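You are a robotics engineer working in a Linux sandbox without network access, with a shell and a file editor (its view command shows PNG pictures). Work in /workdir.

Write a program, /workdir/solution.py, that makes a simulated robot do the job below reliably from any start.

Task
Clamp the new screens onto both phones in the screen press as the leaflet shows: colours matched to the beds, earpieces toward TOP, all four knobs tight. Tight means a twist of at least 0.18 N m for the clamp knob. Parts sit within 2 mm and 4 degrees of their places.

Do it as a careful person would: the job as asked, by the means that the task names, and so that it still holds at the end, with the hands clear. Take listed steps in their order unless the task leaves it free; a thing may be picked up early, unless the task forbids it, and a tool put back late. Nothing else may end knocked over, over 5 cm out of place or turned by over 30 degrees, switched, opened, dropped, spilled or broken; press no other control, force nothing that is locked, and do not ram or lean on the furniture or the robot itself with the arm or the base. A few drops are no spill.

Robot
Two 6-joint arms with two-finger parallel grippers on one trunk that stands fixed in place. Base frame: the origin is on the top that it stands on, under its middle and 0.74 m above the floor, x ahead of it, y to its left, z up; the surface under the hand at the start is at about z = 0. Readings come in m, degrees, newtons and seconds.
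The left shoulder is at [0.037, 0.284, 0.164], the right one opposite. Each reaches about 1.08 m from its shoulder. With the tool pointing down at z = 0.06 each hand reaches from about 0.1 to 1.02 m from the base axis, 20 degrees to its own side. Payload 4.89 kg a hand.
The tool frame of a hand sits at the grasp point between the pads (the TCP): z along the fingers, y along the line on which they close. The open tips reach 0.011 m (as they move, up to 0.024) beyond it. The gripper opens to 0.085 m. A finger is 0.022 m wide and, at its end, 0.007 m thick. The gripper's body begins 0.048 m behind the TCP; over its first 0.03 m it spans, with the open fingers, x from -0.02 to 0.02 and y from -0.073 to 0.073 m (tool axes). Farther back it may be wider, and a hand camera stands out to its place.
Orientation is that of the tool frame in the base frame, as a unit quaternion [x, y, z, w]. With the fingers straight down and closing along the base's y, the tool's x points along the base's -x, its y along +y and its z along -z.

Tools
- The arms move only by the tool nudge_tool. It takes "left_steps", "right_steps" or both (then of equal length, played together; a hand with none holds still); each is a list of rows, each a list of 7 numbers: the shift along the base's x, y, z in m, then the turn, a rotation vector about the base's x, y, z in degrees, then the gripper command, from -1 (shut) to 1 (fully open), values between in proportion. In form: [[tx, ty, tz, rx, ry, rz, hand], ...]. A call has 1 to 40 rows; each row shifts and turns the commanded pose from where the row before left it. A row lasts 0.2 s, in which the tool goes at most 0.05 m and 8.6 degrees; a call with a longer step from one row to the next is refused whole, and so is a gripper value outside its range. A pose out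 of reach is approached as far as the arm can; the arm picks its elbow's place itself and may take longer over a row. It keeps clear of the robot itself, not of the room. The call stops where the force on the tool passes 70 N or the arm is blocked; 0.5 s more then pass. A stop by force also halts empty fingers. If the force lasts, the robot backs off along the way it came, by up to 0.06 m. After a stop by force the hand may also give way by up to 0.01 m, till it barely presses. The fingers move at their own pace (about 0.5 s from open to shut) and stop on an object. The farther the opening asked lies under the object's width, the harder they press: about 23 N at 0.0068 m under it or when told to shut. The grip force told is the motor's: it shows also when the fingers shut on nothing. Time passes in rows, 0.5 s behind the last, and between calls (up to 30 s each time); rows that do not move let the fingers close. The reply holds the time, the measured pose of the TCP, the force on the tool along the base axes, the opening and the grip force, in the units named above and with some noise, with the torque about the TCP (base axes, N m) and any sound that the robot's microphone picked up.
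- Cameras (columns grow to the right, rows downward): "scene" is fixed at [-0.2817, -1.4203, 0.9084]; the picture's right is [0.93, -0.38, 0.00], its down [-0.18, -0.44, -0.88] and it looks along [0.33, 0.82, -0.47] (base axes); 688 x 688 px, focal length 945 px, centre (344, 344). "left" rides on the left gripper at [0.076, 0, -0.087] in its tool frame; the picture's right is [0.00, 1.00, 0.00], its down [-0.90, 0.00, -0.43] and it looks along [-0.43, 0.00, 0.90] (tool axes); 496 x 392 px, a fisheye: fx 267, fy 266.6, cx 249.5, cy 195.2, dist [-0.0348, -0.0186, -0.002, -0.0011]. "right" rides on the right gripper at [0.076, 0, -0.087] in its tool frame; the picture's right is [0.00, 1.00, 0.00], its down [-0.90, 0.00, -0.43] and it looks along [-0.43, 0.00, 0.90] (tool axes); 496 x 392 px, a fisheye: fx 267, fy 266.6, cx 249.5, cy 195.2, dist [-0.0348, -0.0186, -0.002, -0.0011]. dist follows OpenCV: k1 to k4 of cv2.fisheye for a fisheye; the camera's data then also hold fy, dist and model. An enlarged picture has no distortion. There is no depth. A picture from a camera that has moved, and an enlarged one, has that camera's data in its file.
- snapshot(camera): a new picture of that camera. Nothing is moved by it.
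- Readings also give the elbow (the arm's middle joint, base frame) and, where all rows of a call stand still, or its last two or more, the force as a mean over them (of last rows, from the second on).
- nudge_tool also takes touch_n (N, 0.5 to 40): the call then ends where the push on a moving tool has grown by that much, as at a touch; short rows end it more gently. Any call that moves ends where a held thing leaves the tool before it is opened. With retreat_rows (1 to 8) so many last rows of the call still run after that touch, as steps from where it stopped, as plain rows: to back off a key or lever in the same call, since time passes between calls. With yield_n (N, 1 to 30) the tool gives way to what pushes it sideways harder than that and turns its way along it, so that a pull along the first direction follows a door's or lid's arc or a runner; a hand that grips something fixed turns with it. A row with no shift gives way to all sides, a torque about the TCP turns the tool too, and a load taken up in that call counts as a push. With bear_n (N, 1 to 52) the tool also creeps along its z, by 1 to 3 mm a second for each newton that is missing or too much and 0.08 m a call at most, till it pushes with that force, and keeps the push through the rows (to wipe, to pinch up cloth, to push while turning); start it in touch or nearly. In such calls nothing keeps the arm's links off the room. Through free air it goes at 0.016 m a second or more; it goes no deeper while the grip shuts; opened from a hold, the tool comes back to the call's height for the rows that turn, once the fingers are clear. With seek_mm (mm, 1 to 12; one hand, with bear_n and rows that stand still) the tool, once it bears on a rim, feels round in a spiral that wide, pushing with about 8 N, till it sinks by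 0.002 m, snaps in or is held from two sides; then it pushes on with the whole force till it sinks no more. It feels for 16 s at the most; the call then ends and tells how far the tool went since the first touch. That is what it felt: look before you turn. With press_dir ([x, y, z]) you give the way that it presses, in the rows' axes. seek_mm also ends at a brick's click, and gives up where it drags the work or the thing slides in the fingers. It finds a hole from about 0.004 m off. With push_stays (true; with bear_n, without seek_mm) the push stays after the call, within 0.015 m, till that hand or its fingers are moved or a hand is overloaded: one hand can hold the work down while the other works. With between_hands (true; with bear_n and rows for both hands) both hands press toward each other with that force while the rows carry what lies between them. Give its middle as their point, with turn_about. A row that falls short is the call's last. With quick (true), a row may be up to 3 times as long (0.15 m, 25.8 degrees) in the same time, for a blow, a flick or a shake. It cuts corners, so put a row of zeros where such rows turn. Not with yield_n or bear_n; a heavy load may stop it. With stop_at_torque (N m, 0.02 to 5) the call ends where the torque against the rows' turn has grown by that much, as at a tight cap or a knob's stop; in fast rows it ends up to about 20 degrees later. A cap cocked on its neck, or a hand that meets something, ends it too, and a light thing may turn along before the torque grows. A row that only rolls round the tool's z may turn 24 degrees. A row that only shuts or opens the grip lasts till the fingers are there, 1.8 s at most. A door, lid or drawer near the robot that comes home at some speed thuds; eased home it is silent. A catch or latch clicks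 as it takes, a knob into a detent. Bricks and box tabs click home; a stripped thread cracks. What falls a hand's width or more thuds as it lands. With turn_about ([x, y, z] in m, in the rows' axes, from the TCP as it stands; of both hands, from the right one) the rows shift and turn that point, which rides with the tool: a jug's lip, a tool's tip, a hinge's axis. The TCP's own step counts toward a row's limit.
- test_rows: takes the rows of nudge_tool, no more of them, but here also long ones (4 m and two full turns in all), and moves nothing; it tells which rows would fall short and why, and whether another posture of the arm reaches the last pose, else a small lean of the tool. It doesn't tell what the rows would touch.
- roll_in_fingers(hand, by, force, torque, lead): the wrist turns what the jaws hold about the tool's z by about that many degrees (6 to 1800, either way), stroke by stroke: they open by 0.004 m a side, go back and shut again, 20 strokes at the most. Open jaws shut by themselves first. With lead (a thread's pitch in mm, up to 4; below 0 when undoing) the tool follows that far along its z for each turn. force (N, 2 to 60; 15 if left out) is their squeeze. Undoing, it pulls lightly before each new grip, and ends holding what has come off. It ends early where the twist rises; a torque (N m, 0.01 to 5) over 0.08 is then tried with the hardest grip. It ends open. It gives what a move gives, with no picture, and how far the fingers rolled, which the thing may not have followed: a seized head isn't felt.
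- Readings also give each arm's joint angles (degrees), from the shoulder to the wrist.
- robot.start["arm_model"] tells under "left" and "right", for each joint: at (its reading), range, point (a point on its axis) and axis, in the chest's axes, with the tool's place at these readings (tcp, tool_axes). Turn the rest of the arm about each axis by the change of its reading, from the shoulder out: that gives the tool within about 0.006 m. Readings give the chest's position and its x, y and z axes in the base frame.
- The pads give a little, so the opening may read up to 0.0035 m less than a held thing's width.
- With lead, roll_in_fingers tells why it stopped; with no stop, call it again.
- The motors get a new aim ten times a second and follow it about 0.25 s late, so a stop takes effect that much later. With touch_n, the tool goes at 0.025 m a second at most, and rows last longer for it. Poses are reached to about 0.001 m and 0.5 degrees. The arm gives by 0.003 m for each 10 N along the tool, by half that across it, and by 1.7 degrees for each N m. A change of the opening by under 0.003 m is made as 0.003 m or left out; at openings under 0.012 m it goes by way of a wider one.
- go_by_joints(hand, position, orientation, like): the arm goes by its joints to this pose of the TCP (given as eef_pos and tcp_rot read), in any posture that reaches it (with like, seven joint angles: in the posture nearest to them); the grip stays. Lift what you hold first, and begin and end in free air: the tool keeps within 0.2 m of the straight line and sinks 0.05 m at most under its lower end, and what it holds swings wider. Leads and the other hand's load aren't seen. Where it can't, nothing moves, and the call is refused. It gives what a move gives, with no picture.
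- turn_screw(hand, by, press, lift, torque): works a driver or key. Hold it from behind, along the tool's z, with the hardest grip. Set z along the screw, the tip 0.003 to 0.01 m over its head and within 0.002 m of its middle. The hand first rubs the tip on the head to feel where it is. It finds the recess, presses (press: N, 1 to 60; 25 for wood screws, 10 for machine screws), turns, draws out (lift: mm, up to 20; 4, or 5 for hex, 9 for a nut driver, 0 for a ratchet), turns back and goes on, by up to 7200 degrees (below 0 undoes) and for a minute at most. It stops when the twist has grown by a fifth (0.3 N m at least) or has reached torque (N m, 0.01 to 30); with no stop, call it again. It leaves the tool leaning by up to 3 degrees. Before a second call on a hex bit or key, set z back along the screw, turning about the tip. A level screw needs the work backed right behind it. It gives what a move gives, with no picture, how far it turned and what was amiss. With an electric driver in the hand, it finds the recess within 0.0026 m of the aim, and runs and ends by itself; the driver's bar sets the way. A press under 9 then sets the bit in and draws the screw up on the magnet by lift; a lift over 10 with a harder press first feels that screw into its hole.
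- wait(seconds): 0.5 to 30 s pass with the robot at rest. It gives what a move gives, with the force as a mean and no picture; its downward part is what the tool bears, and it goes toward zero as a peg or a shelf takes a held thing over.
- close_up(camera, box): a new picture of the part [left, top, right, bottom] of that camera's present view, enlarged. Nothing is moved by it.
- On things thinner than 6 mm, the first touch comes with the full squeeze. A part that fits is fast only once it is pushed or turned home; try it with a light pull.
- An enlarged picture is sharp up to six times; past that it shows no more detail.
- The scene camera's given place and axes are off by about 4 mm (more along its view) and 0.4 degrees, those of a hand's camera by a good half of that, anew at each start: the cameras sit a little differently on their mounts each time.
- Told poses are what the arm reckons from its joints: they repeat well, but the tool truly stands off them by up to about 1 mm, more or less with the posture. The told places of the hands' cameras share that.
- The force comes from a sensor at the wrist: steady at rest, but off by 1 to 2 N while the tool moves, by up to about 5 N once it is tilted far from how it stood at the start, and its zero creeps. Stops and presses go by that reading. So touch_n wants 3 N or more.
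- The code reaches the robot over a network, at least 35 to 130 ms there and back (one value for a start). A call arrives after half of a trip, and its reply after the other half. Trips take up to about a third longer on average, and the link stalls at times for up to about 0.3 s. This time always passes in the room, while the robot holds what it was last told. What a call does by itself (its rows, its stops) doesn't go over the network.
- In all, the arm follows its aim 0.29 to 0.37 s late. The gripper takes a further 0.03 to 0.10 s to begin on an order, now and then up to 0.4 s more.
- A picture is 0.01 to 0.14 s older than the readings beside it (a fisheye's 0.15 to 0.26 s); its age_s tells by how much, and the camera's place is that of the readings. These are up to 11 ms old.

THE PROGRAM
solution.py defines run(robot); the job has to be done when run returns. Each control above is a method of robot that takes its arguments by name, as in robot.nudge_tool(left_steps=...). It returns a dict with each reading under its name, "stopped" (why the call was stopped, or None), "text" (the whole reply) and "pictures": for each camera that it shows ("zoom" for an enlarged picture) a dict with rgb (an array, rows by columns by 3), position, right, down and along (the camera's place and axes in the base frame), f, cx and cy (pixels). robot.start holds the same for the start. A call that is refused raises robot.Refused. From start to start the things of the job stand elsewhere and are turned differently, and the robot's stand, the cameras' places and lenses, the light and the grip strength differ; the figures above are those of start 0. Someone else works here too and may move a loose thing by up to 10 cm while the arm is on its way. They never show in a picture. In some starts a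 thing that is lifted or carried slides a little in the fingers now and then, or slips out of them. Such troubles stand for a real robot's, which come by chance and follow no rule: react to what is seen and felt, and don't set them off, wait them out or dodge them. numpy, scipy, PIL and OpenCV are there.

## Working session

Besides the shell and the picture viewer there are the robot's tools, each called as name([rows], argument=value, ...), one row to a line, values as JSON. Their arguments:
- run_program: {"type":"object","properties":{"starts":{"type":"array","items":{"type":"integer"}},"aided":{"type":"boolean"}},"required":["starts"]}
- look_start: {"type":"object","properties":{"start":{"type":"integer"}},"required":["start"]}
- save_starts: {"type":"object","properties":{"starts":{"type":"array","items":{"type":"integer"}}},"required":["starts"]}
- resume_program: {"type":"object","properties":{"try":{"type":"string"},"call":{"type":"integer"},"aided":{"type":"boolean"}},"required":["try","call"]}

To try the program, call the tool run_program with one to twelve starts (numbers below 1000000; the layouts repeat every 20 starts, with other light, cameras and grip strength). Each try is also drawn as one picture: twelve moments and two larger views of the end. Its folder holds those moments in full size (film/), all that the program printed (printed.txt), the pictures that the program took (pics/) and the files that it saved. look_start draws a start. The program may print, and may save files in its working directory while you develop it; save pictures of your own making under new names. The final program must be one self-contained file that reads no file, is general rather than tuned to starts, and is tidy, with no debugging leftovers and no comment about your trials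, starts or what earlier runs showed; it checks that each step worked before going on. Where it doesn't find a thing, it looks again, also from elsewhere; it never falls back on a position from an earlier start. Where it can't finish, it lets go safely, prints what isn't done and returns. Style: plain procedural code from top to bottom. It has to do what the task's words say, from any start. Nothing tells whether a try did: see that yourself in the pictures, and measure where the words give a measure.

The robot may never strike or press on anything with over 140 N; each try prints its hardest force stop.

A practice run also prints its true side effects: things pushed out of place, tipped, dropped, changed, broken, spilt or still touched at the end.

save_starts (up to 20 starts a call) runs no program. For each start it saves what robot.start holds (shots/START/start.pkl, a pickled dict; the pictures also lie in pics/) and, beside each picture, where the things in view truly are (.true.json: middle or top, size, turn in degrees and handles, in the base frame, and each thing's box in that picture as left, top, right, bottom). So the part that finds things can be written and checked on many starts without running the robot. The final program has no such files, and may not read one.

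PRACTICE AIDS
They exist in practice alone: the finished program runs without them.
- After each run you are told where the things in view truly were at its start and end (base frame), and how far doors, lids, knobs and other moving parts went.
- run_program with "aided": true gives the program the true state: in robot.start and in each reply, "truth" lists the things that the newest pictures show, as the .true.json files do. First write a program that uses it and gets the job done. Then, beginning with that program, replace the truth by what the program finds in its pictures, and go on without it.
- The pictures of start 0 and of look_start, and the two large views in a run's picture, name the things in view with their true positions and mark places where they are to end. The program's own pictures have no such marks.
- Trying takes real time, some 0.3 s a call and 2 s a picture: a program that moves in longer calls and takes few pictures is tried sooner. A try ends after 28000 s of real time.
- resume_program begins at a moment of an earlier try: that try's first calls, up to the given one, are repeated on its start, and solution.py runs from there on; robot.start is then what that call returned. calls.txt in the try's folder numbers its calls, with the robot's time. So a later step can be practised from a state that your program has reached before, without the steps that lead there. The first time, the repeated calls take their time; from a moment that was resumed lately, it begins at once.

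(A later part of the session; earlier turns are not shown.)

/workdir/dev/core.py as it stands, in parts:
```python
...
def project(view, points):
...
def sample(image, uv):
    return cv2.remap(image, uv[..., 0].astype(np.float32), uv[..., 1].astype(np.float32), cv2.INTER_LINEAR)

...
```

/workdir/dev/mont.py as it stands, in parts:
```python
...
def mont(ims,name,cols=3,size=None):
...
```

run_program(starts=[20,21,22,23,24,25,26,27,28,29], aided=true)

```text
start 20: the program ran to its end; ended at 62 s after 31 calls; force stops 0; side effects: none; picture: runs/013_start20/film.png
truly, at the start (base frame, m): white phone body middle [0.212, 0.332, 0.015], turned -94.0 degrees; white phone screen middle [0.218, 0.42, 0.012], turned -94.0 degrees; rubber pad middle [0.368, 0.321, 0.013], turned -94.0 degrees; pressure plate middle [0.374, 0.409, 0.014], turned -94.0 degrees; clamp bar middle [0.396, 0.247, 0.005], turned 91.0 degrees; black phone body middle [0.272, -0.048, 0.015], turned -89.0 degrees; black phone screen middle [0.273, -0.136, 0.012], turned -89.0 degrees; rubber pad middle [0.428, -0.047, 0.013], turned -89.0 degrees; pressure plate middle [0.429, -0.135, 0.014], turned -89.0 degrees; clamp bar middle [0.386, -0.395, 0.005], turned -95.0 degrees; clamp knob middle [0.276, 0.567, 0.01], turned 129.0 degrees; clamp knob middle [0.431, 0.551, 0.01], turned 156.0 degrees; clamp knob middle [0.422, -0.258, 0.01], turned -114.0 degrees; clamp knob middle [0.358, -0.315, 0.01], turned -109.0 degrees; press leaflet middle [0.63, 0.08, 0.133], turned -91.0 degrees; ribbed screen rest middle [0.35, -0.092, 0.006], turned -89.0 degrees
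truly, at the end (base frame, m): white phone body middle [0.212, 0.332, 0.015], turned -94.0 degrees; white phone screen middle [0.218, 0.42, 0.012], turned -94.0 degrees; rubber pad middle [0.368, 0.321, 0.013], turned -94.0 degrees; pressure plate middle [0.374, 0.409, 0.014], turned -94.0 degrees; clamp bar middle [0.396, 0.247, 0.005], turned 91.0 degrees; black phone body middle [0.272, -0.048, 0.015], turned -89.0 degrees; black phone screen middle [0.273, -0.136, 0.012], turned -89.0 degrees; rubber pad middle [0.428, -0.047, 0.013], turned -89.0 degrees; pressure plate middle [0.429, -0.135, 0.014], turned -89.0 degrees; clamp bar middle [0.386, -0.395, 0.005], turned -95.0 degrees; clamp knob middle [0.276, 0.567, 0.01], turned 129.0 degrees; clamp knob middle [0.431, 0.551, 0.01], turned 156.0 degrees; clamp knob middle [0.422, -0.258, 0.01], turned -114.0 degrees; clamp knob middle [0.358, -0.315, 0.01], turned -109.0 degrees; ribbed screen rest middle [0.35, -0.092, 0.006], turned -89.0 degrees
left 0.35 0.3 90 (array([ 0.8, -0.5,  0.2]), array([ 0.08,  0.24, -0.16])) None
left 0.35 0.3 0 (array([ 0.8, -0.6,  0.6]), array([ 0.11, -0.11,  0.23])) None
left 0.35 0.25 -90 (array([0.8, 0.2, 0.6]), array([ 0.  , -0.16, -0.16])) None
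left 0.32 0.1 -170 (array([ 0.3, -0.4,  0.6]), array([ 0.12, -0.1 , -0.13])) None
right 0.35 -0.3 -90 (array([ 0. ,  0.4, -0.7]), array([ 0.08, -0.08,  0.16])) None
right 0.35 -0.3 0 (array([ 0. ,  0.6, -0.7]), array([0.11, 0.11, 0.  ])) None
right 0.35 -0.25 90 (array([0.7, 0.3, 0. ]), array([0.  , 0.16, 0.16])) None
right 0.32 -0.1 170 (array([ 0.1,  0.6, -0.2]), array([-0.22,  0.13,  0.02])) None

start 21: the program ran to its end; ended at 59 s after 31 calls; force stops 0; side effects: none; picture: runs/013_start21/film.png
truly, at the start (base frame, m): white phone body middle [0.209, 0.283, 0.015], turned -83.0 degrees; white phone screen middle [0.198, 0.37, 0.012], turned -83.0 degrees; rubber pad middle [0.364, 0.303, 0.013], turned -83.0 degrees; pressure plate middle [0.352, 0.391, 0.014], turned -83.0 degrees; clamp bar middle [0.236, 0.556, 0.005], turned -152.0 degrees; black phone body middle [0.271, -0.047, 0.015], turned -84.0 degrees; black phone screen middle [0.281, -0.135, 0.012], turned -84.0 degrees; rubber pad middle [0.426, -0.03, 0.013], turned -84.0 degrees; pressure plate middle [0.436, -0.117, 0.014], turned -84.0 degrees; clamp bar middle [0.539, -0.34, 0.005], turned -46.0 degrees; clamp knob middle [0.32, 0.578, 0.01], turned -170.0 degrees; clamp knob middle [0.486, 0.459, 0.01], turned -92.0 degrees; clamp knob middle [0.23, -0.235, 0.01], turned -95.0 degrees; clamp knob middle [0.402, -0.372, 0.01], turned 55.0 degrees; press leaflet middle [0.639, 0.177, 0.133], turned -88.0 degrees; ribbed screen rest middle [0.281, 0.337, 0.006], turned -83.0 degrees
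truly, at the end (base frame, m): white phone body middle [0.209, 0.283, 0.015], turned -83.0 degrees; white phone screen middle [0.198, 0.37, 0.012], turned -83.0 degrees; rubber pad middle [0.364, 0.303, 0.013], turned -83.0 degrees; pressure plate middle [0.352, 0.391, 0.014], turned -83.0 degrees; clamp bar middle [0.236, 0.556, 0.005], turned -152.0 degrees; black phone body middle [0.271, -0.047, 0.015], turned -84.0 degrees; black phone screen middle [0.281, -0.135, 0.012], turned -84.0 degrees; rubber pad middle [0.426, -0.03, 0.013], turned -84.0 degrees; pressure plate middle [0.436, -0.117, 0.014], turned -84.0 degrees; clamp bar middle [0.539, -0.34, 0.005], turned -46.0 degrees; clamp knob middle [0.32, 0.578, 0.01], turned -170.0 degrees; clamp knob middle [0.486, 0.459, 0.01], turned -92.0 degrees; clamp knob middle [0.23, -0.235, 0.01], turned -95.0 degrees; clamp knob middle [0.402, -0.372, 0.01], turned 55.0 degrees; ribbed screen rest middle [0.354, -0.082, 0.006], turned -84.0 degrees
left 0.35 0.3 90 (array([-0.6, -0.2, -1.1]), array([ 0.08,  0.24, -0.32])) None
left 0.35 0.3 0 (array([ 0.3,  0. , -1.3]), array([ 0.23,  0.  , -0.11])) None
left 0.35 0.25 -90 (array([-0.1, -0.3, -1.6]), array([ 0.24, -0.08, -0.08])) None
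left 0.32 0.1 -170 (array([ 0.1, -0.4, -1.2]), array([-0.09, -0.24, -0.02])) None
right 0.35 -0.3 -90 (array([ 0.2,  0.4, -0.2]), array([ 0.16,  0.  , -0.  ])) None
right 0.35 -0.3 0 (array([ 0.3,  0.5, -0.4]), array([ 0.11, -0.11,  0.23])) None
right 0.35 -0.25 90 (array([ 0.3,  0.1, -0.7]), array([ 0.32, -0.  ,  0.  ])) None
right 0.32 -0.1 170 (array([-0.2,  0.2, -0.2]), array([ 0.21, -0.25, -0.1 ])) None

start 22: the program ran to its end; ended at 57 s after 31 calls; force stops 0; side effects: none; picture: runs/013_start22/film.png
truly, at the start (base frame, m): white phone body middle [0.211, 0.199, 0.015], turned -96.0 degrees; white phone screen middle [0.22, 0.287, 0.012], turned -96.0 degrees; rubber pad middle [0.366, 0.184, 0.013], turned -96.0 degrees; pressure plate middle [0.375, 0.271, 0.014], turned -96.0 degrees; clamp bar middle [0.4, 0.415, 0.005], turned -72.0 degrees; black phone body middle [0.24, -0.117, 0.015], turned -91.0 degrees; black phone screen middle [0.239, -0.205, 0.012], turned -91.0 degrees; rubber pad middle [0.396, -0.12, 0.013], turned -91.0 degrees; pressure plate middle [0.395, -0.208, 0.014], turned -91.0 degrees; clamp bar middle [0.609, -0.27, 0.005], turned 80.0 degrees; clamp knob middle [0.317, 0.52, 0.01], turned -155.0 degrees; clamp knob middle [0.247, 0.38, 0.01], turned -165.0 degrees; clamp knob middle [0.266, -0.323, 0.01], turned 111.0 degrees; clamp knob middle [0.335, -0.416, 0.01], turned -174.0 degrees; press leaflet middle [0.6, 0.02, 0.133], turned -92.0 degrees; ribbed screen rest middle [0.293, 0.235, 0.006], turned -96.0 degrees
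truly, at the end (base frame, m): white phone body middle [0.211, 0.199, 0.015], turned -96.0 degrees; white phone screen middle [0.22, 0.287, 0.012], turned -96.0 degrees; rubber pad middle [0.366, 0.184, 0.013], turned -96.0 degrees; pressure plate middle [0.375, 0.271, 0.014], turned -96.0 degrees; clamp bar middle [0.4, 0.415, 0.005], turned -72.0 degrees; black phone body middle [0.24, -0.117, 0.015], turned -91.0 degrees; black phone screen middle [0.239, -0.205, 0.012], turned -91.0 degrees; rubber pad middle [0.396, -0.12, 0.013], turned -91.0 degrees; pressure plate middle [0.395, -0.208, 0.014], turned -91.0 degrees; clamp bar middle [0.609, -0.27, 0.005], turned 80.0 degrees; clamp knob middle [0.317, 0.52, 0.01], turned -155.0 degrees; clamp knob middle [0.247, 0.38, 0.01], turned -165.0 degrees; clamp knob middle [0.266, -0.323, 0.01], turned 111.0 degrees; clamp knob middle [0.335, -0.416, 0.01], turned -174.0 degrees; ribbed screen rest middle [0.317, -0.162, 0.006], turned -91.0 degrees; press leaflet middle [0.6, 0.02, 0.133], turned -92.0 degrees
left 0.35 0.3 90 (array([ 0.3, -0.5,  0. ]), array([-0.  , -0.16,  0.  ])) None
left 0.35 0.3 0 (array([ 0.4, -0.7, -0.3]), array([ 0.  , -0.11,  0.  ])) None
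left 0.35 0.25 -90 (array([ 0.4,  0.1, -0.3]), array([-0.16, -0.  , -0.  ])) None
left 0.32 0.1 -170 (array([ 0. , -0.5, -0.1]), array([-0.01,  0.11,  0.1 ])) None
right 0.35 -0.3 -90 (array([ 0.5, -0.3, -1.2]), array([-0.  ,  0.16,  0.16])) None
right 0.35 -0.3 0 (array([ 0.6, -0.1, -1.4]), array([ 0.  ,  0.  , -0.11])) None
right 0.35 -0.25 90 (array([-0.3, -0.4, -1.2]), array([-0.24,  0.08,  0.16])) None
right 0.32 -0.1 170 (array([-0.7,  0. , -1.2]), array([-0.02, -0.23, -0.21])) None

start 23: the program ran to its end; ended at 58 s after 31 calls; force stops 0; side effects: none; picture: runs/013_start23/film.png
truly, at the start (base frame, m): white phone body middle [0.177, 0.155, 0.015], turned -98.0 degrees; white phone screen middle [0.19, 0.242, 0.012], turned -98.0 degrees; rubber pad middle [0.332, 0.133, 0.013], turned -98.0 degrees; pressure plate middle [0.344, 0.22, 0.014], turned -98.0 degrees; clamp bar middle [0.484, 0.367, 0.005], turned -18.0 degrees; black phone body middle [0.096, -0.172, 0.015], turned -100.0 degrees; black phone screen middle [0.08, -0.258, 0.012], turned -100.0 degrees; rubber pad middle [0.25, -0.2, 0.013], turned -100.0 degrees; pressure plate middle [0.234, -0.287, 0.014], turned -100.0 degrees; clamp bar middle [0.282, -0.463, 0.005], turned 3.0 degrees; clamp knob middle [0.354, 0.379, 0.01], turned 54.0 degrees; clamp knob middle [0.285, 0.494, 0.01], turned -151.0 degrees; clamp knob middle [0.224, -0.421, 0.01], turned -172.0 degrees; clamp knob middle [0.386, -0.359, 0.01], turned -64.0 degrees; press leaflet middle [0.545, 0.001, 0.133], turned -91.0 degrees; red phone middle [0.296, -0.73, 0.029], turned -90.0 degrees
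truly, at the end (base frame, m): white phone body middle [0.177, 0.155, 0.015], turned -98.0 degrees; white phone screen middle [0.19, 0.242, 0.012], turned -98.0 degrees; rubber pad middle [0.332, 0.133, 0.013], turned -98.0 degrees; pressure plate middle [0.344, 0.22, 0.014], turned -98.0 degrees; clamp bar middle [0.484, 0.367, 0.005], turned -18.0 degrees; black phone body middle [0.096, -0.172, 0.015], turned -100.0 degrees; black phone screen middle [0.08, -0.258, 0.012], turned -100.0 degrees; rubber pad middle [0.25, -0.2, 0.013], turned -100.0 degrees; pressure plate middle [0.234, -0.287, 0.014], turned -100.0 degrees; clamp bar middle [0.282, -0.463, 0.005], turned 3.0 degrees; clamp knob middle [0.354, 0.379, 0.01], turned 54.0 degrees; clamp knob middle [0.285, 0.494, 0.01], turned -151.0 degrees; clamp knob middle [0.224, -0.421, 0.01], turned -172.0 degrees; clamp knob middle [0.386, -0.359, 0.01], turned -64.0 degrees; press leaflet middle [0.545, 0.001, 0.133], turned -91.0 degrees
left 0.35 0.3 90 (array([-0.4, -0.4,  0.2]), array([ 0.  ,  0.  , -0.16])) None
left 0.35 0.3 0 (array([-0.4, -0.6, -0.1]), array([-0.11,  0.  ,  0.  ])) None
left 0.35 0.25 -90 (array([ 0.6,  0. , -0.3]), array([ 0.08,  0.24, -0.  ])) None
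left 0.32 0.1 -170 (array([ 0. , -0.3,  0.3]), array([0.22, 0.13, 0.21])) None
right 0.35 -0.3 -90 (array([-0.1,  0.5, -0.3]), array([ 0.08, -0.24,  0.32])) None
right 0.35 -0.3 0 (array([-0.1,  0.6, -0.5]), array([ 0.11, -0.11,  0.11])) None
right 0.35 -0.25 90 (array([-0.2,  0.5,  0. ]), array([-0.08, -0.08,  0.08])) None
right 0.32 -0.1 170 (array([-0.3,  1.1,  0.1]), array([ 0.21, -0.25,  0.02])) None

start 24: the program ran to its end; ended at 60 s after 31 calls; force stops 0; side effects: none; picture: runs/013_start24/film.png
truly, at the start (base frame, m): white phone body middle [0.231, 0.241, 0.015], turned -84.0 degrees; white phone screen middle [0.221, 0.329, 0.012], turned -84.0 degrees; rubber pad middle [0.386, 0.259, 0.013], turned -84.0 degrees; pressure plate middle [0.376, 0.346, 0.014], turned -84.0 degrees; clamp bar middle [0.487, 0.472, 0.005], turned -178.0 degrees; black phone body middle [0.202, -0.087, 0.015], turned -85.0 degrees; black phone screen middle [0.209, -0.174, 0.012], turned -85.0 degrees; rubber pad middle [0.357, -0.074, 0.013], turned -85.0 degrees; pressure plate middle [0.364, -0.162, 0.014], turned -85.0 degrees; clamp bar middle [0.211, -0.311, 0.005], turned -101.0 degrees; clamp knob middle [0.335, 0.517, 0.01], turned -148.0 degrees; clamp knob middle [0.232, 0.439, 0.01], turned -17.0 degrees; clamp knob middle [0.502, -0.266, 0.01], turned 157.0 degrees; clamp knob middle [0.528, -0.357, 0.01], turned 125.0 degrees; press leaflet middle [0.591, 0.11, 0.133], turned -88.0 degrees; ribbed screen rest middle [0.303, 0.294, 0.006], turned -84.0 degrees
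truly, at the end (base frame, m): white phone body middle [0.231, 0.241, 0.015], turned -84.0 degrees; white phone screen middle [0.221, 0.329, 0.012], turned -84.0 degrees; rubber pad middle [0.386, 0.259, 0.013], turned -84.0 degrees; pressure plate middle [0.376, 0.346, 0.014], turned -84.0 degrees; clamp bar middle [0.487, 0.472, 0.005], turned -178.0 degrees; black phone body middle [0.202, -0.087, 0.015], turned -85.0 degrees; black phone screen middle [0.209, -0.174, 0.012], turned -85.0 degrees; rubber pad middle [0.357, -0.074, 0.013], turned -85.0 degrees; pressure plate middle [0.364, -0.162, 0.014], turned -85.0 degrees; clamp bar middle [0.211, -0.311, 0.005], turned -101.0 degrees; clamp knob middle [0.335, 0.517, 0.01], turned -148.0 degrees; clamp knob middle [0.232, 0.439, 0.01], turned -17.0 degrees; clamp knob middle [0.502, -0.266, 0.01], turned 157.0 degrees; clamp knob middle [0.528, -0.357, 0.01], turned 125.0 degrees; ribbed screen rest middle [0.283, -0.124, 0.006], turned -85.0 degrees
left 0.35 0.3 90 (array([ 0.1, -0.5,  1.5]), array([-0.24, -0.08,  0.08])) None
left 0.35 0.3 0 (array([-0.1,  0.1,  1.1]), array([0.11, 0.11, 0.  ])) None
left 0.35 0.25 -90 (array([-0.4,  0.4,  1.2]), array([ 0.16,  0.16, -0.16])) None
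left 0.32 0.1 -170 (array([-0.6,  0. ,  0.9]), array([ 0.11,  0.01, -0.02])) None
right 0.35 -0.3 -90 (array([-0.5,  0.5,  0.5]), array([ 0.16, -0.16,  0.16])) None
right 0.35 -0.3 0 (array([0.1, 0.7, 0.3]), array([ 0.11, -0.11, -0.23])) None
right 0.35 -0.25 90 (array([-0.1,  0.5,  0.1]), array([-0.  , -0.16,  0.  ])) None
right 0.32 -0.1 170 (array([0.1, 0.3, 0.3]), array([-0.24, -0.09,  0.02])) None

start 25: the program ran to its end; ended at 58 s after 31 calls; force stops 0; side effects: none; picture: runs/013_start25/film.png
truly, at the start (base frame, m): white phone body middle [0.235, 0.238, 0.015], turned -78.0 degrees; white phone screen middle [0.217, 0.324, 0.012], turned -78.0 degrees; rubber pad middle [0.388, 0.269, 0.013], turned -78.0 degrees; pressure plate middle [0.37, 0.356, 0.014], turned -78.0 degrees; clamp bar middle [0.389, 0.448, 0.005], turned -85.0 degrees; black phone body middle [0.237, -0.074, 0.015], turned -88.0 degrees; black phone screen middle [0.24, -0.162, 0.012], turned -88.0 degrees; rubber pad middle [0.393, -0.069, 0.013], turned -88.0 degrees; pressure plate middle [0.396, -0.157, 0.014], turned -88.0 degrees; clamp bar middle [0.467, -0.401, 0.005], turned 159.0 degrees; clamp knob middle [0.233, 0.474, 0.01], turned -107.0 degrees; clamp knob middle [0.464, 0.592, 0.01], turned 91.0 degrees; clamp knob middle [0.296, -0.276, 0.01], turned 41.0 degrees; clamp knob middle [0.355, -0.402, 0.01], turned 144.0 degrees; press leaflet middle [0.592, 0.096, 0.133], turned -89.0 degrees; ribbed screen rest middle [0.316, -0.116, 0.006], turned -88.0 degrees
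truly, at the end (base frame, m): white phone body middle [0.235, 0.238, 0.015], turned -78.0 degrees; white phone screen middle [0.217, 0.324, 0.012], turned -78.0 degrees; rubber pad middle [0.388, 0.269, 0.013], turned -78.0 degrees; pressure plate middle [0.37, 0.356, 0.014], turned -78.0 degrees; clamp bar middle [0.389, 0.448, 0.005], turned -85.0 degrees; black phone body middle [0.237, -0.074, 0.015], turned -88.0 degrees; black phone screen middle [0.24, -0.162, 0.012], turned -88.0 degrees; rubber pad middle [0.393, -0.069, 0.013], turned -88.0 degrees; pressure plate middle [0.396, -0.157, 0.014], turned -88.0 degrees; clamp bar middle [0.467, -0.401, 0.005], turned 159.0 degrees; clamp knob middle [0.233, 0.474, 0.01], turned -107.0 degrees; clamp knob middle [0.464, 0.592, 0.01], turned 91.0 degrees; clamp knob middle [0.296, -0.276, 0.01], turned 41.0 degrees; clamp knob middle [0.355, -0.402, 0.01], turned 144.0 degrees; ribbed screen rest middle [0.316, -0.116, 0.006], turned -88.0 degrees
left 0.35 0.3 90 (array([-0.3, -0.4, -0.1]), array([ 0.08, -0.08, -0.16])) None
left 0.35 0.3 0 (array([-0.4, -0.6, -0.4]), array([-0.23,  0.11, -0.11])) None
left 0.35 0.25 -90 (array([ 0.5,  0.3, -0.6]), array([-0.08, -0.08, -0.16])) None
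left 0.32 0.1 -170 (array([-0.1,  0.1, -0.9]), array([-0.23, -0.02, -0.24])) None
right 0.35 -0.3 -90 (array([ 0.3, -0.3, -0.4]), array([ 0.  , -0.16, -0.  ])) None
right 0.35 -0.3 0 (array([ 0.2, -0.2, -0.6]), array([ 0.  , -0.11, -0.34])) None
right 0.35 -0.25 90 (array([ 0.1,  0.6, -0.9]), array([-0.  , -0.16, -0.16])) None
right 0.32 -0.1 170 (array([-0.2,  0.5, -0.8]), array([0.  , 0.  , 0.02])) None

start 26: the program ran to its end; ended at 57 s after 31 calls; force stops 0; side effects: none; picture: runs/013_start26/film.png
truly, at the start (base frame, m): white phone body middle [0.274, 0.284, 0.015], turned -82.0 degrees; white phone screen middle [0.262, 0.371, 0.012], turned -82.0 degrees; rubber pad middle [0.429, 0.306, 0.013], turned -82.0 degrees; pressure plate middle [0.417, 0.393, 0.014], turned -82.0 degrees; clamp bar middle [0.185, 0.517, 0.005], turned -88.0 degrees; black phone body middle [0.24, -0.042, 0.015], turned -94.0 degrees; black phone screen middle [0.233, -0.129, 0.012], turned -94.0 degrees; rubber pad middle [0.395, -0.053, 0.013], turned -94.0 degrees; pressure plate middle [0.389, -0.141, 0.014], turned -94.0 degrees; clamp bar middle [0.381, -0.249, 0.005], turned -90.0 degrees; clamp knob middle [0.351, 0.61, 0.01], turned -153.0 degrees; clamp knob middle [0.464, 0.513, 0.01], turned 125.0 degrees; clamp knob middle [0.337, -0.357, 0.01], turned -26.0 degrees; clamp knob middle [0.174, -0.259, 0.01], turned -74.0 degrees; press leaflet middle [0.651, 0.212, 0.133], turned -90.0 degrees; ribbed screen rest middle [0.346, 0.338, 0.006], turned -82.0 degrees
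truly, at the end (base frame, m): white phone body middle [0.274, 0.284, 0.015], turned -82.0 degrees; white phone screen middle [0.262, 0.371, 0.012], turned -82.0 degrees; rubber pad middle [0.429, 0.306, 0.013], turned -82.0 degrees; pressure plate middle [0.417, 0.393, 0.014], turned -82.0 degrees; clamp bar middle [0.185, 0.517, 0.005], turned -88.0 degrees; black phone body middle [0.24, -0.042, 0.015], turned -94.0 degrees; black phone screen middle [0.233, -0.129, 0.012], turned -94.0 degrees; rubber pad middle [0.395, -0.053, 0.013], turned -94.0 degrees; pressure plate middle [0.389, -0.141, 0.014], turned -94.0 degrees; clamp bar middle [0.381, -0.249, 0.005], turned -90.0 degrees; clamp knob middle [0.351, 0.61, 0.01], turned -153.0 degrees; clamp knob middle [0.464, 0.513, 0.01], turned 125.0 degrees; clamp knob middle [0.337, -0.357, 0.01], turned -26.0 degrees; clamp knob middle [0.174, -0.259, 0.01], turned -74.0 degrees; ribbed screen rest middle [0.314, -0.091, 0.006], turned -94.0 degrees
left 0.35 0.3 90 (array([ 0.2, -0.2, -1.3]), array([-0.  , -0.16, -0.16])) None
left 0.35 0.3 0 (array([ 0.2, -0.3, -1. ]), array([-0.23,  0.11,  0.23])) None
left 0.35 0.25 -90 (array([ 0.6,  0.1, -1.2]), array([-0.08,  0.24,  0.16])) None
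left 0.32 0.1 -170 (array([-0.5,  0. , -0.6]), array([-0.02,  0.23,  0.21])) None
right 0.35 -0.3 -90 (array([ 0.1,  0.5, -0.8]), array([0.08, 0.08, 0.08])) None
right 0.35 -0.3 0 (array([ 0. ,  0.6, -0.3]), array([0.  , 0.23, 0.23])) None
right 0.35 -0.25 90 (array([ 0.3, -0.3, -0.5]), array([-0.08,  0.24,  0.  ])) None
right 0.32 -0.1 170 (array([-0.5,  0.1, -0.1]), array([ 0.1 , -0.12, -0.21])) None

start 27: the program ran to its end; ended at 56 s after 31 calls; force stops 0; side effects: none; picture: runs/013_start27/film.png
truly, at the start (base frame, m): white phone body middle [0.165, 0.223, 0.015], turned -93.0 degrees; white phone screen middle [0.17, 0.311, 0.012], turned -93.0 degrees; rubber pad middle [0.32, 0.215, 0.013], turned -93.0 degrees; pressure plate middle [0.325, 0.302, 0.014], turned -93.0 degrees; clamp bar middle [0.462, 0.421, 0.005], turned -91.0 degrees; black phone body middle [0.276, -0.117, 0.015], turned -92.0 degrees; black phone screen middle [0.274, -0.205, 0.012], turned -92.0 degrees; rubber pad middle [0.432, -0.121, 0.013], turned -92.0 degrees; pressure plate middle [0.43, -0.209, 0.014], turned -92.0 degrees; clamp bar middle [0.483, -0.366, 0.005], turned -124.0 degrees; clamp knob middle [0.398, 0.544, 0.01], turned -2.0 degrees; clamp knob middle [0.232, 0.397, 0.01], turned -151.0 degrees; clamp knob middle [0.346, -0.368, 0.01], turned -128.0 degrees; clamp knob middle [0.16, -0.327, 0.01], turned -167.0 degrees; press leaflet middle [0.636, 0.057, 0.133], turned -89.0 degrees; ribbed screen rest middle [0.353, -0.163, 0.006], turned -92.0 degrees
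truly, at the end (base frame, m): white phone body middle [0.165, 0.223, 0.015], turned -93.0 degrees; white phone screen middle [0.17, 0.311, 0.012], turned -93.0 degrees; rubber pad middle [0.32, 0.215, 0.013], turned -93.0 degrees; pressure plate middle [0.325, 0.302, 0.014], turned -93.0 degrees; clamp bar middle [0.462, 0.421, 0.005], turned -91.0 degrees; black phone body middle [0.276, -0.117, 0.015], turned -92.0 degrees; black phone screen middle [0.274, -0.205, 0.012], turned -92.0 degrees; rubber pad middle [0.432, -0.121, 0.013], turned -92.0 degrees; pressure plate middle [0.43, -0.209, 0.014], turned -92.0 degrees; clamp bar middle [0.483, -0.366, 0.005], turned -124.0 degrees; clamp knob middle [0.398, 0.544, 0.01], turned -2.0 degrees; clamp knob middle [0.232, 0.397, 0.01], turned -151.0 degrees; clamp knob middle [0.346, -0.368, 0.01], turned -128.0 degrees; clamp knob middle [0.16, -0.327, 0.01], turned -167.0 degrees; ribbed screen rest middle [0.353, -0.163, 0.006], turned -92.0 degrees
left 0.35 0.3 90 (array([-0.1, -0.2,  0. ]), array([-0.08, -0.08, -0.4 ])) None
left 0.35 0.3 0 (array([-0.1, -0.4, -0.3]), array([-0.23,  0.  ,  0.11])) None
left 0.35 0.25 -90 (array([0.6, 0.5, 0. ]), array([0.  , 0.  , 0.16])) None
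left 0.32 0.1 -170 (array([ 0.1, -0.3,  0.2]), array([ 0.11,  0.01, -0.02])) None
right 0.35 -0.3 -90 (array([-0.6, -0.4, -1.1]), array([ 0.16, -0.16, -0.16])) None
right 0.35 -0.3 0 (array([-0.4, -0.3, -1.4]), array([ 0.11, -0.11,  0.11])) None
right 0.35 -0.25 90 (array([-0.2, -0.2, -0.8]), array([-0.16,  0.  , -0.32])) None
right 0.32 -0.1 170 (array([ 0.1, -0.4, -1.1]), array([-0.11,  0.01, -0.21])) None

start 28: the program ran to its end; ended at 58 s after 31 calls; force stops 0; side effects: none; picture: runs/013_start28/film.png
truly, at the start (base frame, m): white phone body middle [0.23, 0.3, 0.015], turned -96.0 degrees; white phone screen middle [0.239, 0.387, 0.012], turned -96.0 degrees; rubber pad middle [0.385, 0.284, 0.013], turned -96.0 degrees; pressure plate middle [0.394, 0.372, 0.014], turned -96.0 degrees; clamp bar middle [0.475, 0.496, 0.005], turned -101.0 degrees; black phone body middle [0.3, -0.046, 0.015], turned -90.0 degrees; black phone screen middle [0.3, -0.134, 0.012], turned -90.0 degrees; rubber pad middle [0.456, -0.046, 0.013], turned -90.0 degrees; pressure plate middle [0.456, -0.134, 0.014], turned -90.0 degrees; clamp bar middle [0.333, -0.307, 0.005], turned 87.0 degrees; clamp knob middle [0.28, 0.609, 0.01], turned 104.0 degrees; clamp knob middle [0.259, 0.525, 0.01], turned 85.0 degrees; clamp knob middle [0.367, -0.229, 0.01], turned 172.0 degrees; clamp knob middle [0.609, -0.241, 0.01], turned -24.0 degrees; press leaflet middle [0.642, 0.135, 0.133], turned -90.0 degrees; ribbed screen rest middle [0.378, -0.09, 0.006], turned -90.0 degrees
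truly, at the end (base frame, m): white phone body middle [0.23, 0.3, 0.015], turned -96.0 degrees; white phone screen middle [0.239, 0.387, 0.012], turned -96.0 degrees; rubber pad middle [0.385, 0.284, 0.013], turned -96.0 degrees; pressure plate middle [0.394, 0.372, 0.014], turned -96.0 degrees; clamp bar middle [0.475, 0.496, 0.005], turned -101.0 degrees; black phone body middle [0.3, -0.046, 0.015], turned -90.0 degrees; black phone screen middle [0.3, -0.134, 0.012], turned -90.0 degrees; rubber pad middle [0.456, -0.046, 0.013], turned -90.0 degrees; pressure plate middle [0.456, -0.134, 0.014], turned -90.0 degrees; clamp bar middle [0.333, -0.307, 0.005], turned 87.0 degrees; clamp knob middle [0.28, 0.609, 0.01], turned 104.0 degrees; clamp knob middle [0.259, 0.525, 0.01], turned 85.0 degrees; clamp knob middle [0.367, -0.229, 0.01], turned 172.0 degrees; clamp knob middle [0.609, -0.241, 0.01], turned -24.0 degrees; ribbed screen rest middle [0.378, -0.09, 0.006], turned -90.0 degrees
left 0.35 0.3 90 (array([-0.2,  0. , -0.5]), array([ 0.08, -0.08,  0.  ])) None
left 0.35 0.3 0 (array([-0.2, -0.3, -0.8]), array([-0.23, -0.11,  0.23])) None
left 0.35 0.25 -90 (array([-0.2, -0.3, -0.8]), array([-0.08,  0.24,  0.16])) None
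left 0.32 0.1 -170 (array([-0.3, -0.1, -0.4]), array([ 0.11,  0.01, -0.02])) None
right 0.35 -0.3 -90 (array([ 0.3,  0. , -1. ]), array([0.  , 0.  , 0.16])) None
right 0.35 -0.3 0 (array([ 0.2,  0.2, -0.5]), array([ 0.11,  0.  , -0.11])) None
right 0.35 -0.25 90 (array([ 0.6,  0.3, -0.8]), array([-0.08,  0.08, -0.32])) None
right 0.32 -0.1 170 (array([ 0.2,  0.1, -0.5]), array([ 0.22, -0.13,  0.02])) None

start 29: the program ran to its end; ended at 58 s after 31 calls; force stops 0; side effects: none; picture: runs/013_start29/film.png
truly, at the start (base frame, m): white phone body middle [0.157, 0.12, 0.015], turned -75.0 degrees; white phone screen middle [0.135, 0.205, 0.012], turned -75.0 degrees; rubber pad middle [0.308, 0.16, 0.013], turned -75.0 degrees; pressure plate middle [0.286, 0.245, 0.014], turned -75.0 degrees; clamp bar middle [0.287, 0.371, 0.005], turned 84.0 degrees; black phone body middle [0.191, -0.157, 0.015], turned -91.0 degrees; black phone screen middle [0.189, -0.245, 0.012], turned -91.0 degrees; rubber pad middle [0.347, -0.159, 0.013], turned -91.0 degrees; pressure plate middle [0.345, -0.247, 0.014], turned -91.0 degrees; clamp bar middle [0.236, -0.376, 0.005], turned -89.0 degrees; clamp knob middle [0.273, 0.454, 0.01], turned 132.0 degrees; clamp knob middle [0.46, 0.277, 0.01], turned -80.0 degrees; clamp knob middle [0.396, -0.338, 0.01], turned 87.0 degrees; clamp knob middle [0.514, -0.306, 0.01], turned -134.0 degrees; press leaflet middle [0.567, 0.0, 0.133], turned -91.0 degrees; red phone middle [0.346, -0.73, 0.029], turned -90.0 degrees
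truly, at the end (base frame, m): white phone body middle [0.157, 0.12, 0.015], turned -75.0 degrees; white phone screen middle [0.135, 0.205, 0.012], turned -75.0 degrees; rubber pad middle [0.308, 0.16, 0.013], turned -75.0 degrees; pressure plate middle [0.286, 0.245, 0.014], turned -75.0 degrees; clamp bar middle [0.287, 0.371, 0.005], turned 84.0 degrees; black phone body middle [0.191, -0.157, 0.015], turned -91.0 degrees; black phone screen middle [0.189, -0.245, 0.012], turned -91.0 degrees; rubber pad middle [0.347, -0.159, 0.013], turned -91.0 degrees; pressure plate middle [0.345, -0.247, 0.014], turned -91.0 degrees; clamp bar middle [0.236, -0.376, 0.005], turned -89.0 degrees; clamp knob middle [0.273, 0.454, 0.01], turned 132.0 degrees; clamp knob middle [0.46, 0.277, 0.01], turned -80.0 degrees; clamp knob middle [0.396, -0.338, 0.01], turned 87.0 degrees; clamp knob middle [0.514, -0.306, 0.01], turned -134.0 degrees; press leaflet middle [0.567, 0.0, 0.133], turned -91.0 degrees; ribbed screen rest middle [0.268, -0.202, 0.006], turned -91.0 degrees
left 0.35 0.3 90 (array([-0.1, -0.1,  0.2]), array([-0.  , -0.16, -0.16])) None
left 0.35 0.3 0 (array([-0.2,  0. ,  0.9]), array([ 0.  , -0.11,  0.  ])) None
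left 0.35 0.25 -90 (array([ 0.3,  0. , -0.1]), array([ 0.24, -0.08,  0.16])) None
left 0.32 0.1 -170 (array([0.2, 0.1, 0.7]), array([ 0.02, -0.23,  0.1 ])) None
right 0.35 -0.3 -90 (array([ 0.3, -0.3, -1.3]), array([ 0.16, -0.16,  0.16])) None
right 0.35 -0.3 0 (array([ 0.5, -0.2, -1.5]), array([ 0.23, -0.23,  0.  ])) None
right 0.35 -0.25 90 (array([ 0.6, -0.5, -1.9]), array([ 0.16, -0.  ,  0.  ])) None
right 0.32 -0.1 170 (array([ 0.1, -0.6, -1.7]), array([-0.01, -0.11, -0.21])) None
```

```bash
cd /workdir; sed -i '/print(h,x,y,yaw,err/d' solution.py; python3 -c "
import pickle,sys
sys.path.insert(0,'dev'); from mont import mont
L,N=pickle.load(open('runs/013_start23/log.pkl','rb'))
print([(v['rgb'].shape,v['f']) for v in L])
mont([v['rgb'] for v in L],'a',6,320)
"
```

```text
[((496, 496, 3), 186.2), ((496, 496, 3), 186.7), ((496, 496, 3), 186.2), ((496, 496, 3), 186.7), ((496, 496, 3), 186.2), ((496, 496, 3), 186.7), ((496, 496, 3), 186.2), ((496, 496, 3), 186.7), ((392, 496, 3), 267.0), ((496, 496, 3), 186.2), ((496, 496, 3), 186.7), ((496, 496, 3), 186.2), ((496, 496, 3), 186.7), ((496, 496, 3), 186.2), ((496, 496, 3), 186.7), ((496, 496, 3), 186.2), ((496, 496, 3), 186.7), ((392, 496, 3), 267.0)]
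```

View /workdir/pics/a.png

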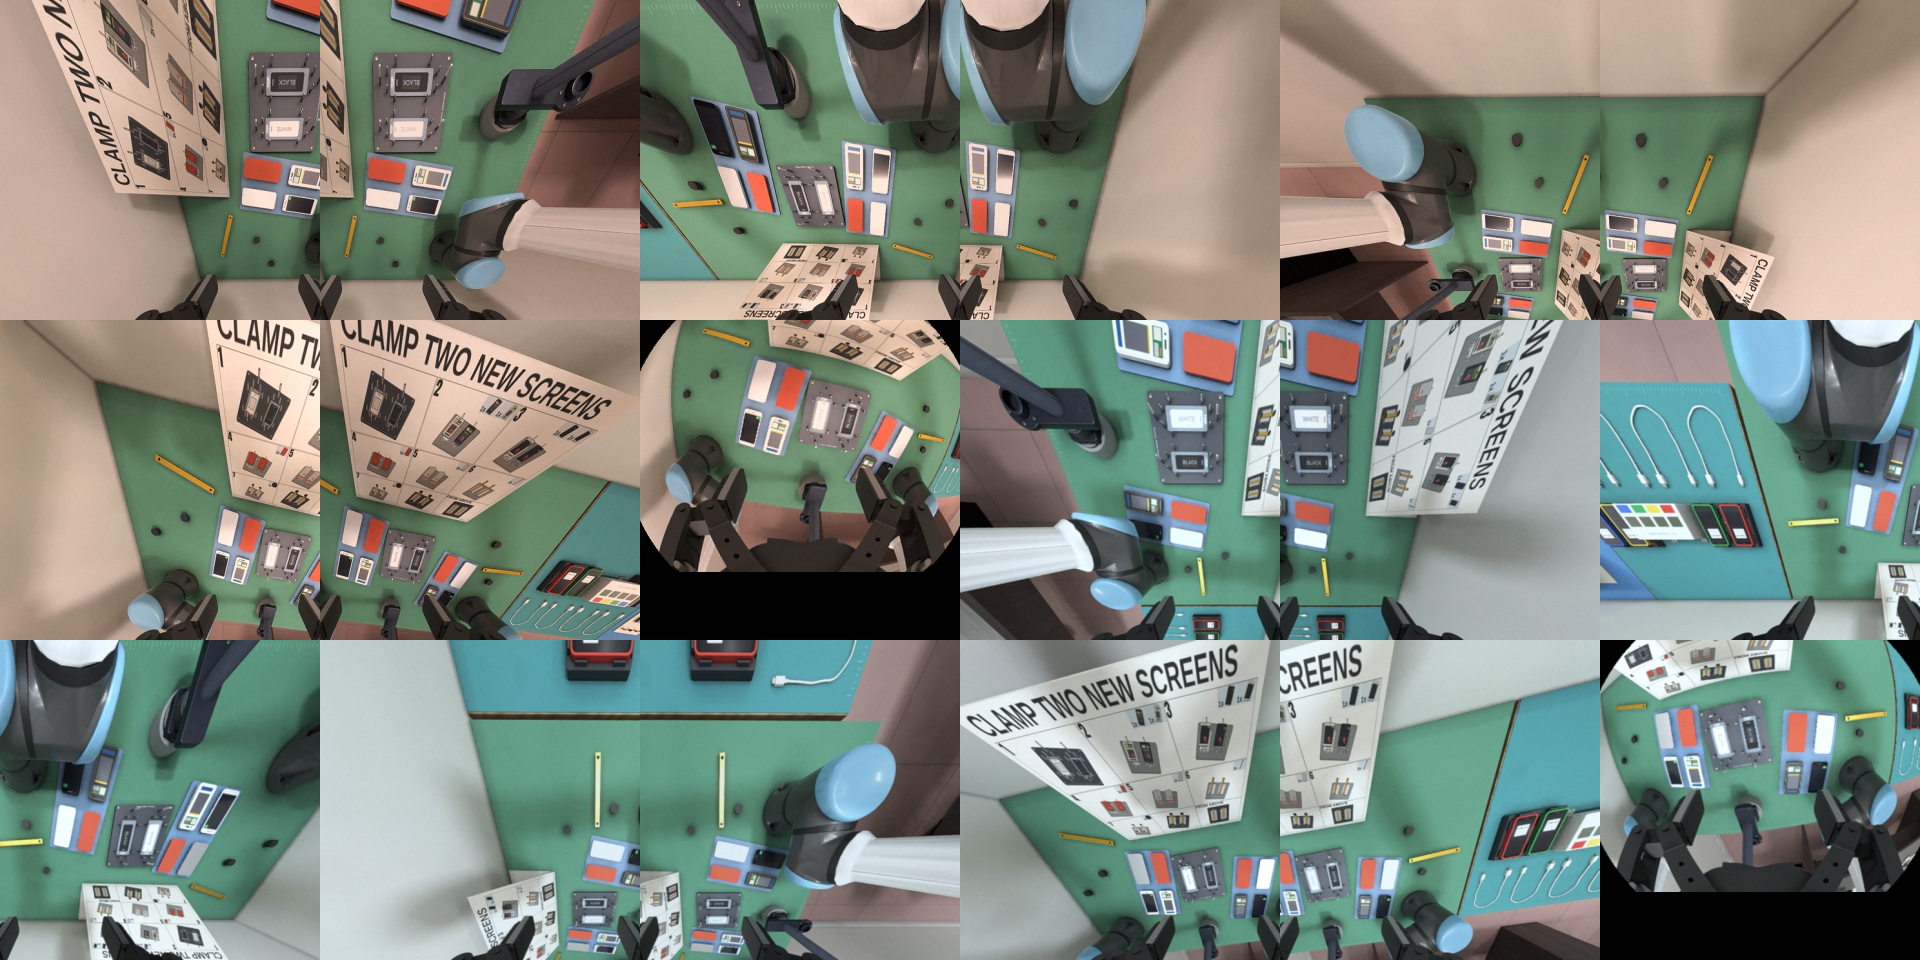

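```bash
cd /workdir; cat > dev/o2.py <<'E'
import pickle,sys,glob,numpy as np,cv2
sys.path.insert(0,'dev'); from mont import mont
from core import *
def ortho(v,z,x0=-0.2,x1=0.9,y0=-0.75,y1=0.95,res=0.002):
    X,Y=np.meshgrid(np.arange(x1,x0,-res),np.arange(y1,y0,-res),indexing='ij')
    P=np.stack([X,Y,np.full_like(X,z)],-1)
    return sample(v['rgb'],project(v,P))
if __name__=='__main__':
  ims=[]
  for k in range(20,30):
    L,N=pickle.load(open(f'runs/013_start{k}/log.pkl','rb'))
    o=ortho(L[5],0).astype(float)
    m=(o[...,1]>1.15*o[...,0])&(o[...,1]>1.1*o[...,2])
    ys=0.95-0.002*np.where(m[150:300].mean(0)>0.5)[0][0]
    r=int((0.95-ys)/0.002)
    xs=0.9-0.002*np.where(m[:,r+10:r+60].mean(1)>0.5)[0][0]
    T=pickle.load(open('dev/layouts.pkl','rb'))[k-20]
    lf=[t['centre'] for t in T if 'leaflet' in t['name']]
    far=max((t['centre'][1],t['centre'][0]) for t in T)
    print(k,round(ys,3),round(xs,3),lf,far)
    ims.append(o.astype(np.uint8))
  mont(ims[:6],'a',3,600)
E
python3 dev/o2.py
```

```text
20 0.744 0.75 [[0.63, 0.08, 0.133]] (0.567, 0.276)
21 0.746 0.742 [[0.639, 0.177, 0.133]] (0.578, 0.32)
22 0.644 0.746 [[0.6, 0.02, 0.133]] (0.52, 0.317)
23 0.59 0.64 [[0.545, 0.001, 0.133]] (0.494, 0.285)
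24 0.69 0.696 [[0.591, 0.11, 0.133]] (0.517, 0.335)
25 0.69 0.692 [[0.592, 0.096, 0.133]] (0.592, 0.464)
26 0.742 0.744 [[0.651, 0.212, 0.133]] (0.61, 0.351)
27 0.64 0.74 [[0.636, 0.057, 0.133]] (0.544, 0.398)
28 0.742 0.74 [] (0.609, 0.28)
29 0.586 0.694 [[0.567, 0.0, 0.133]] (0.454, 0.273)
```

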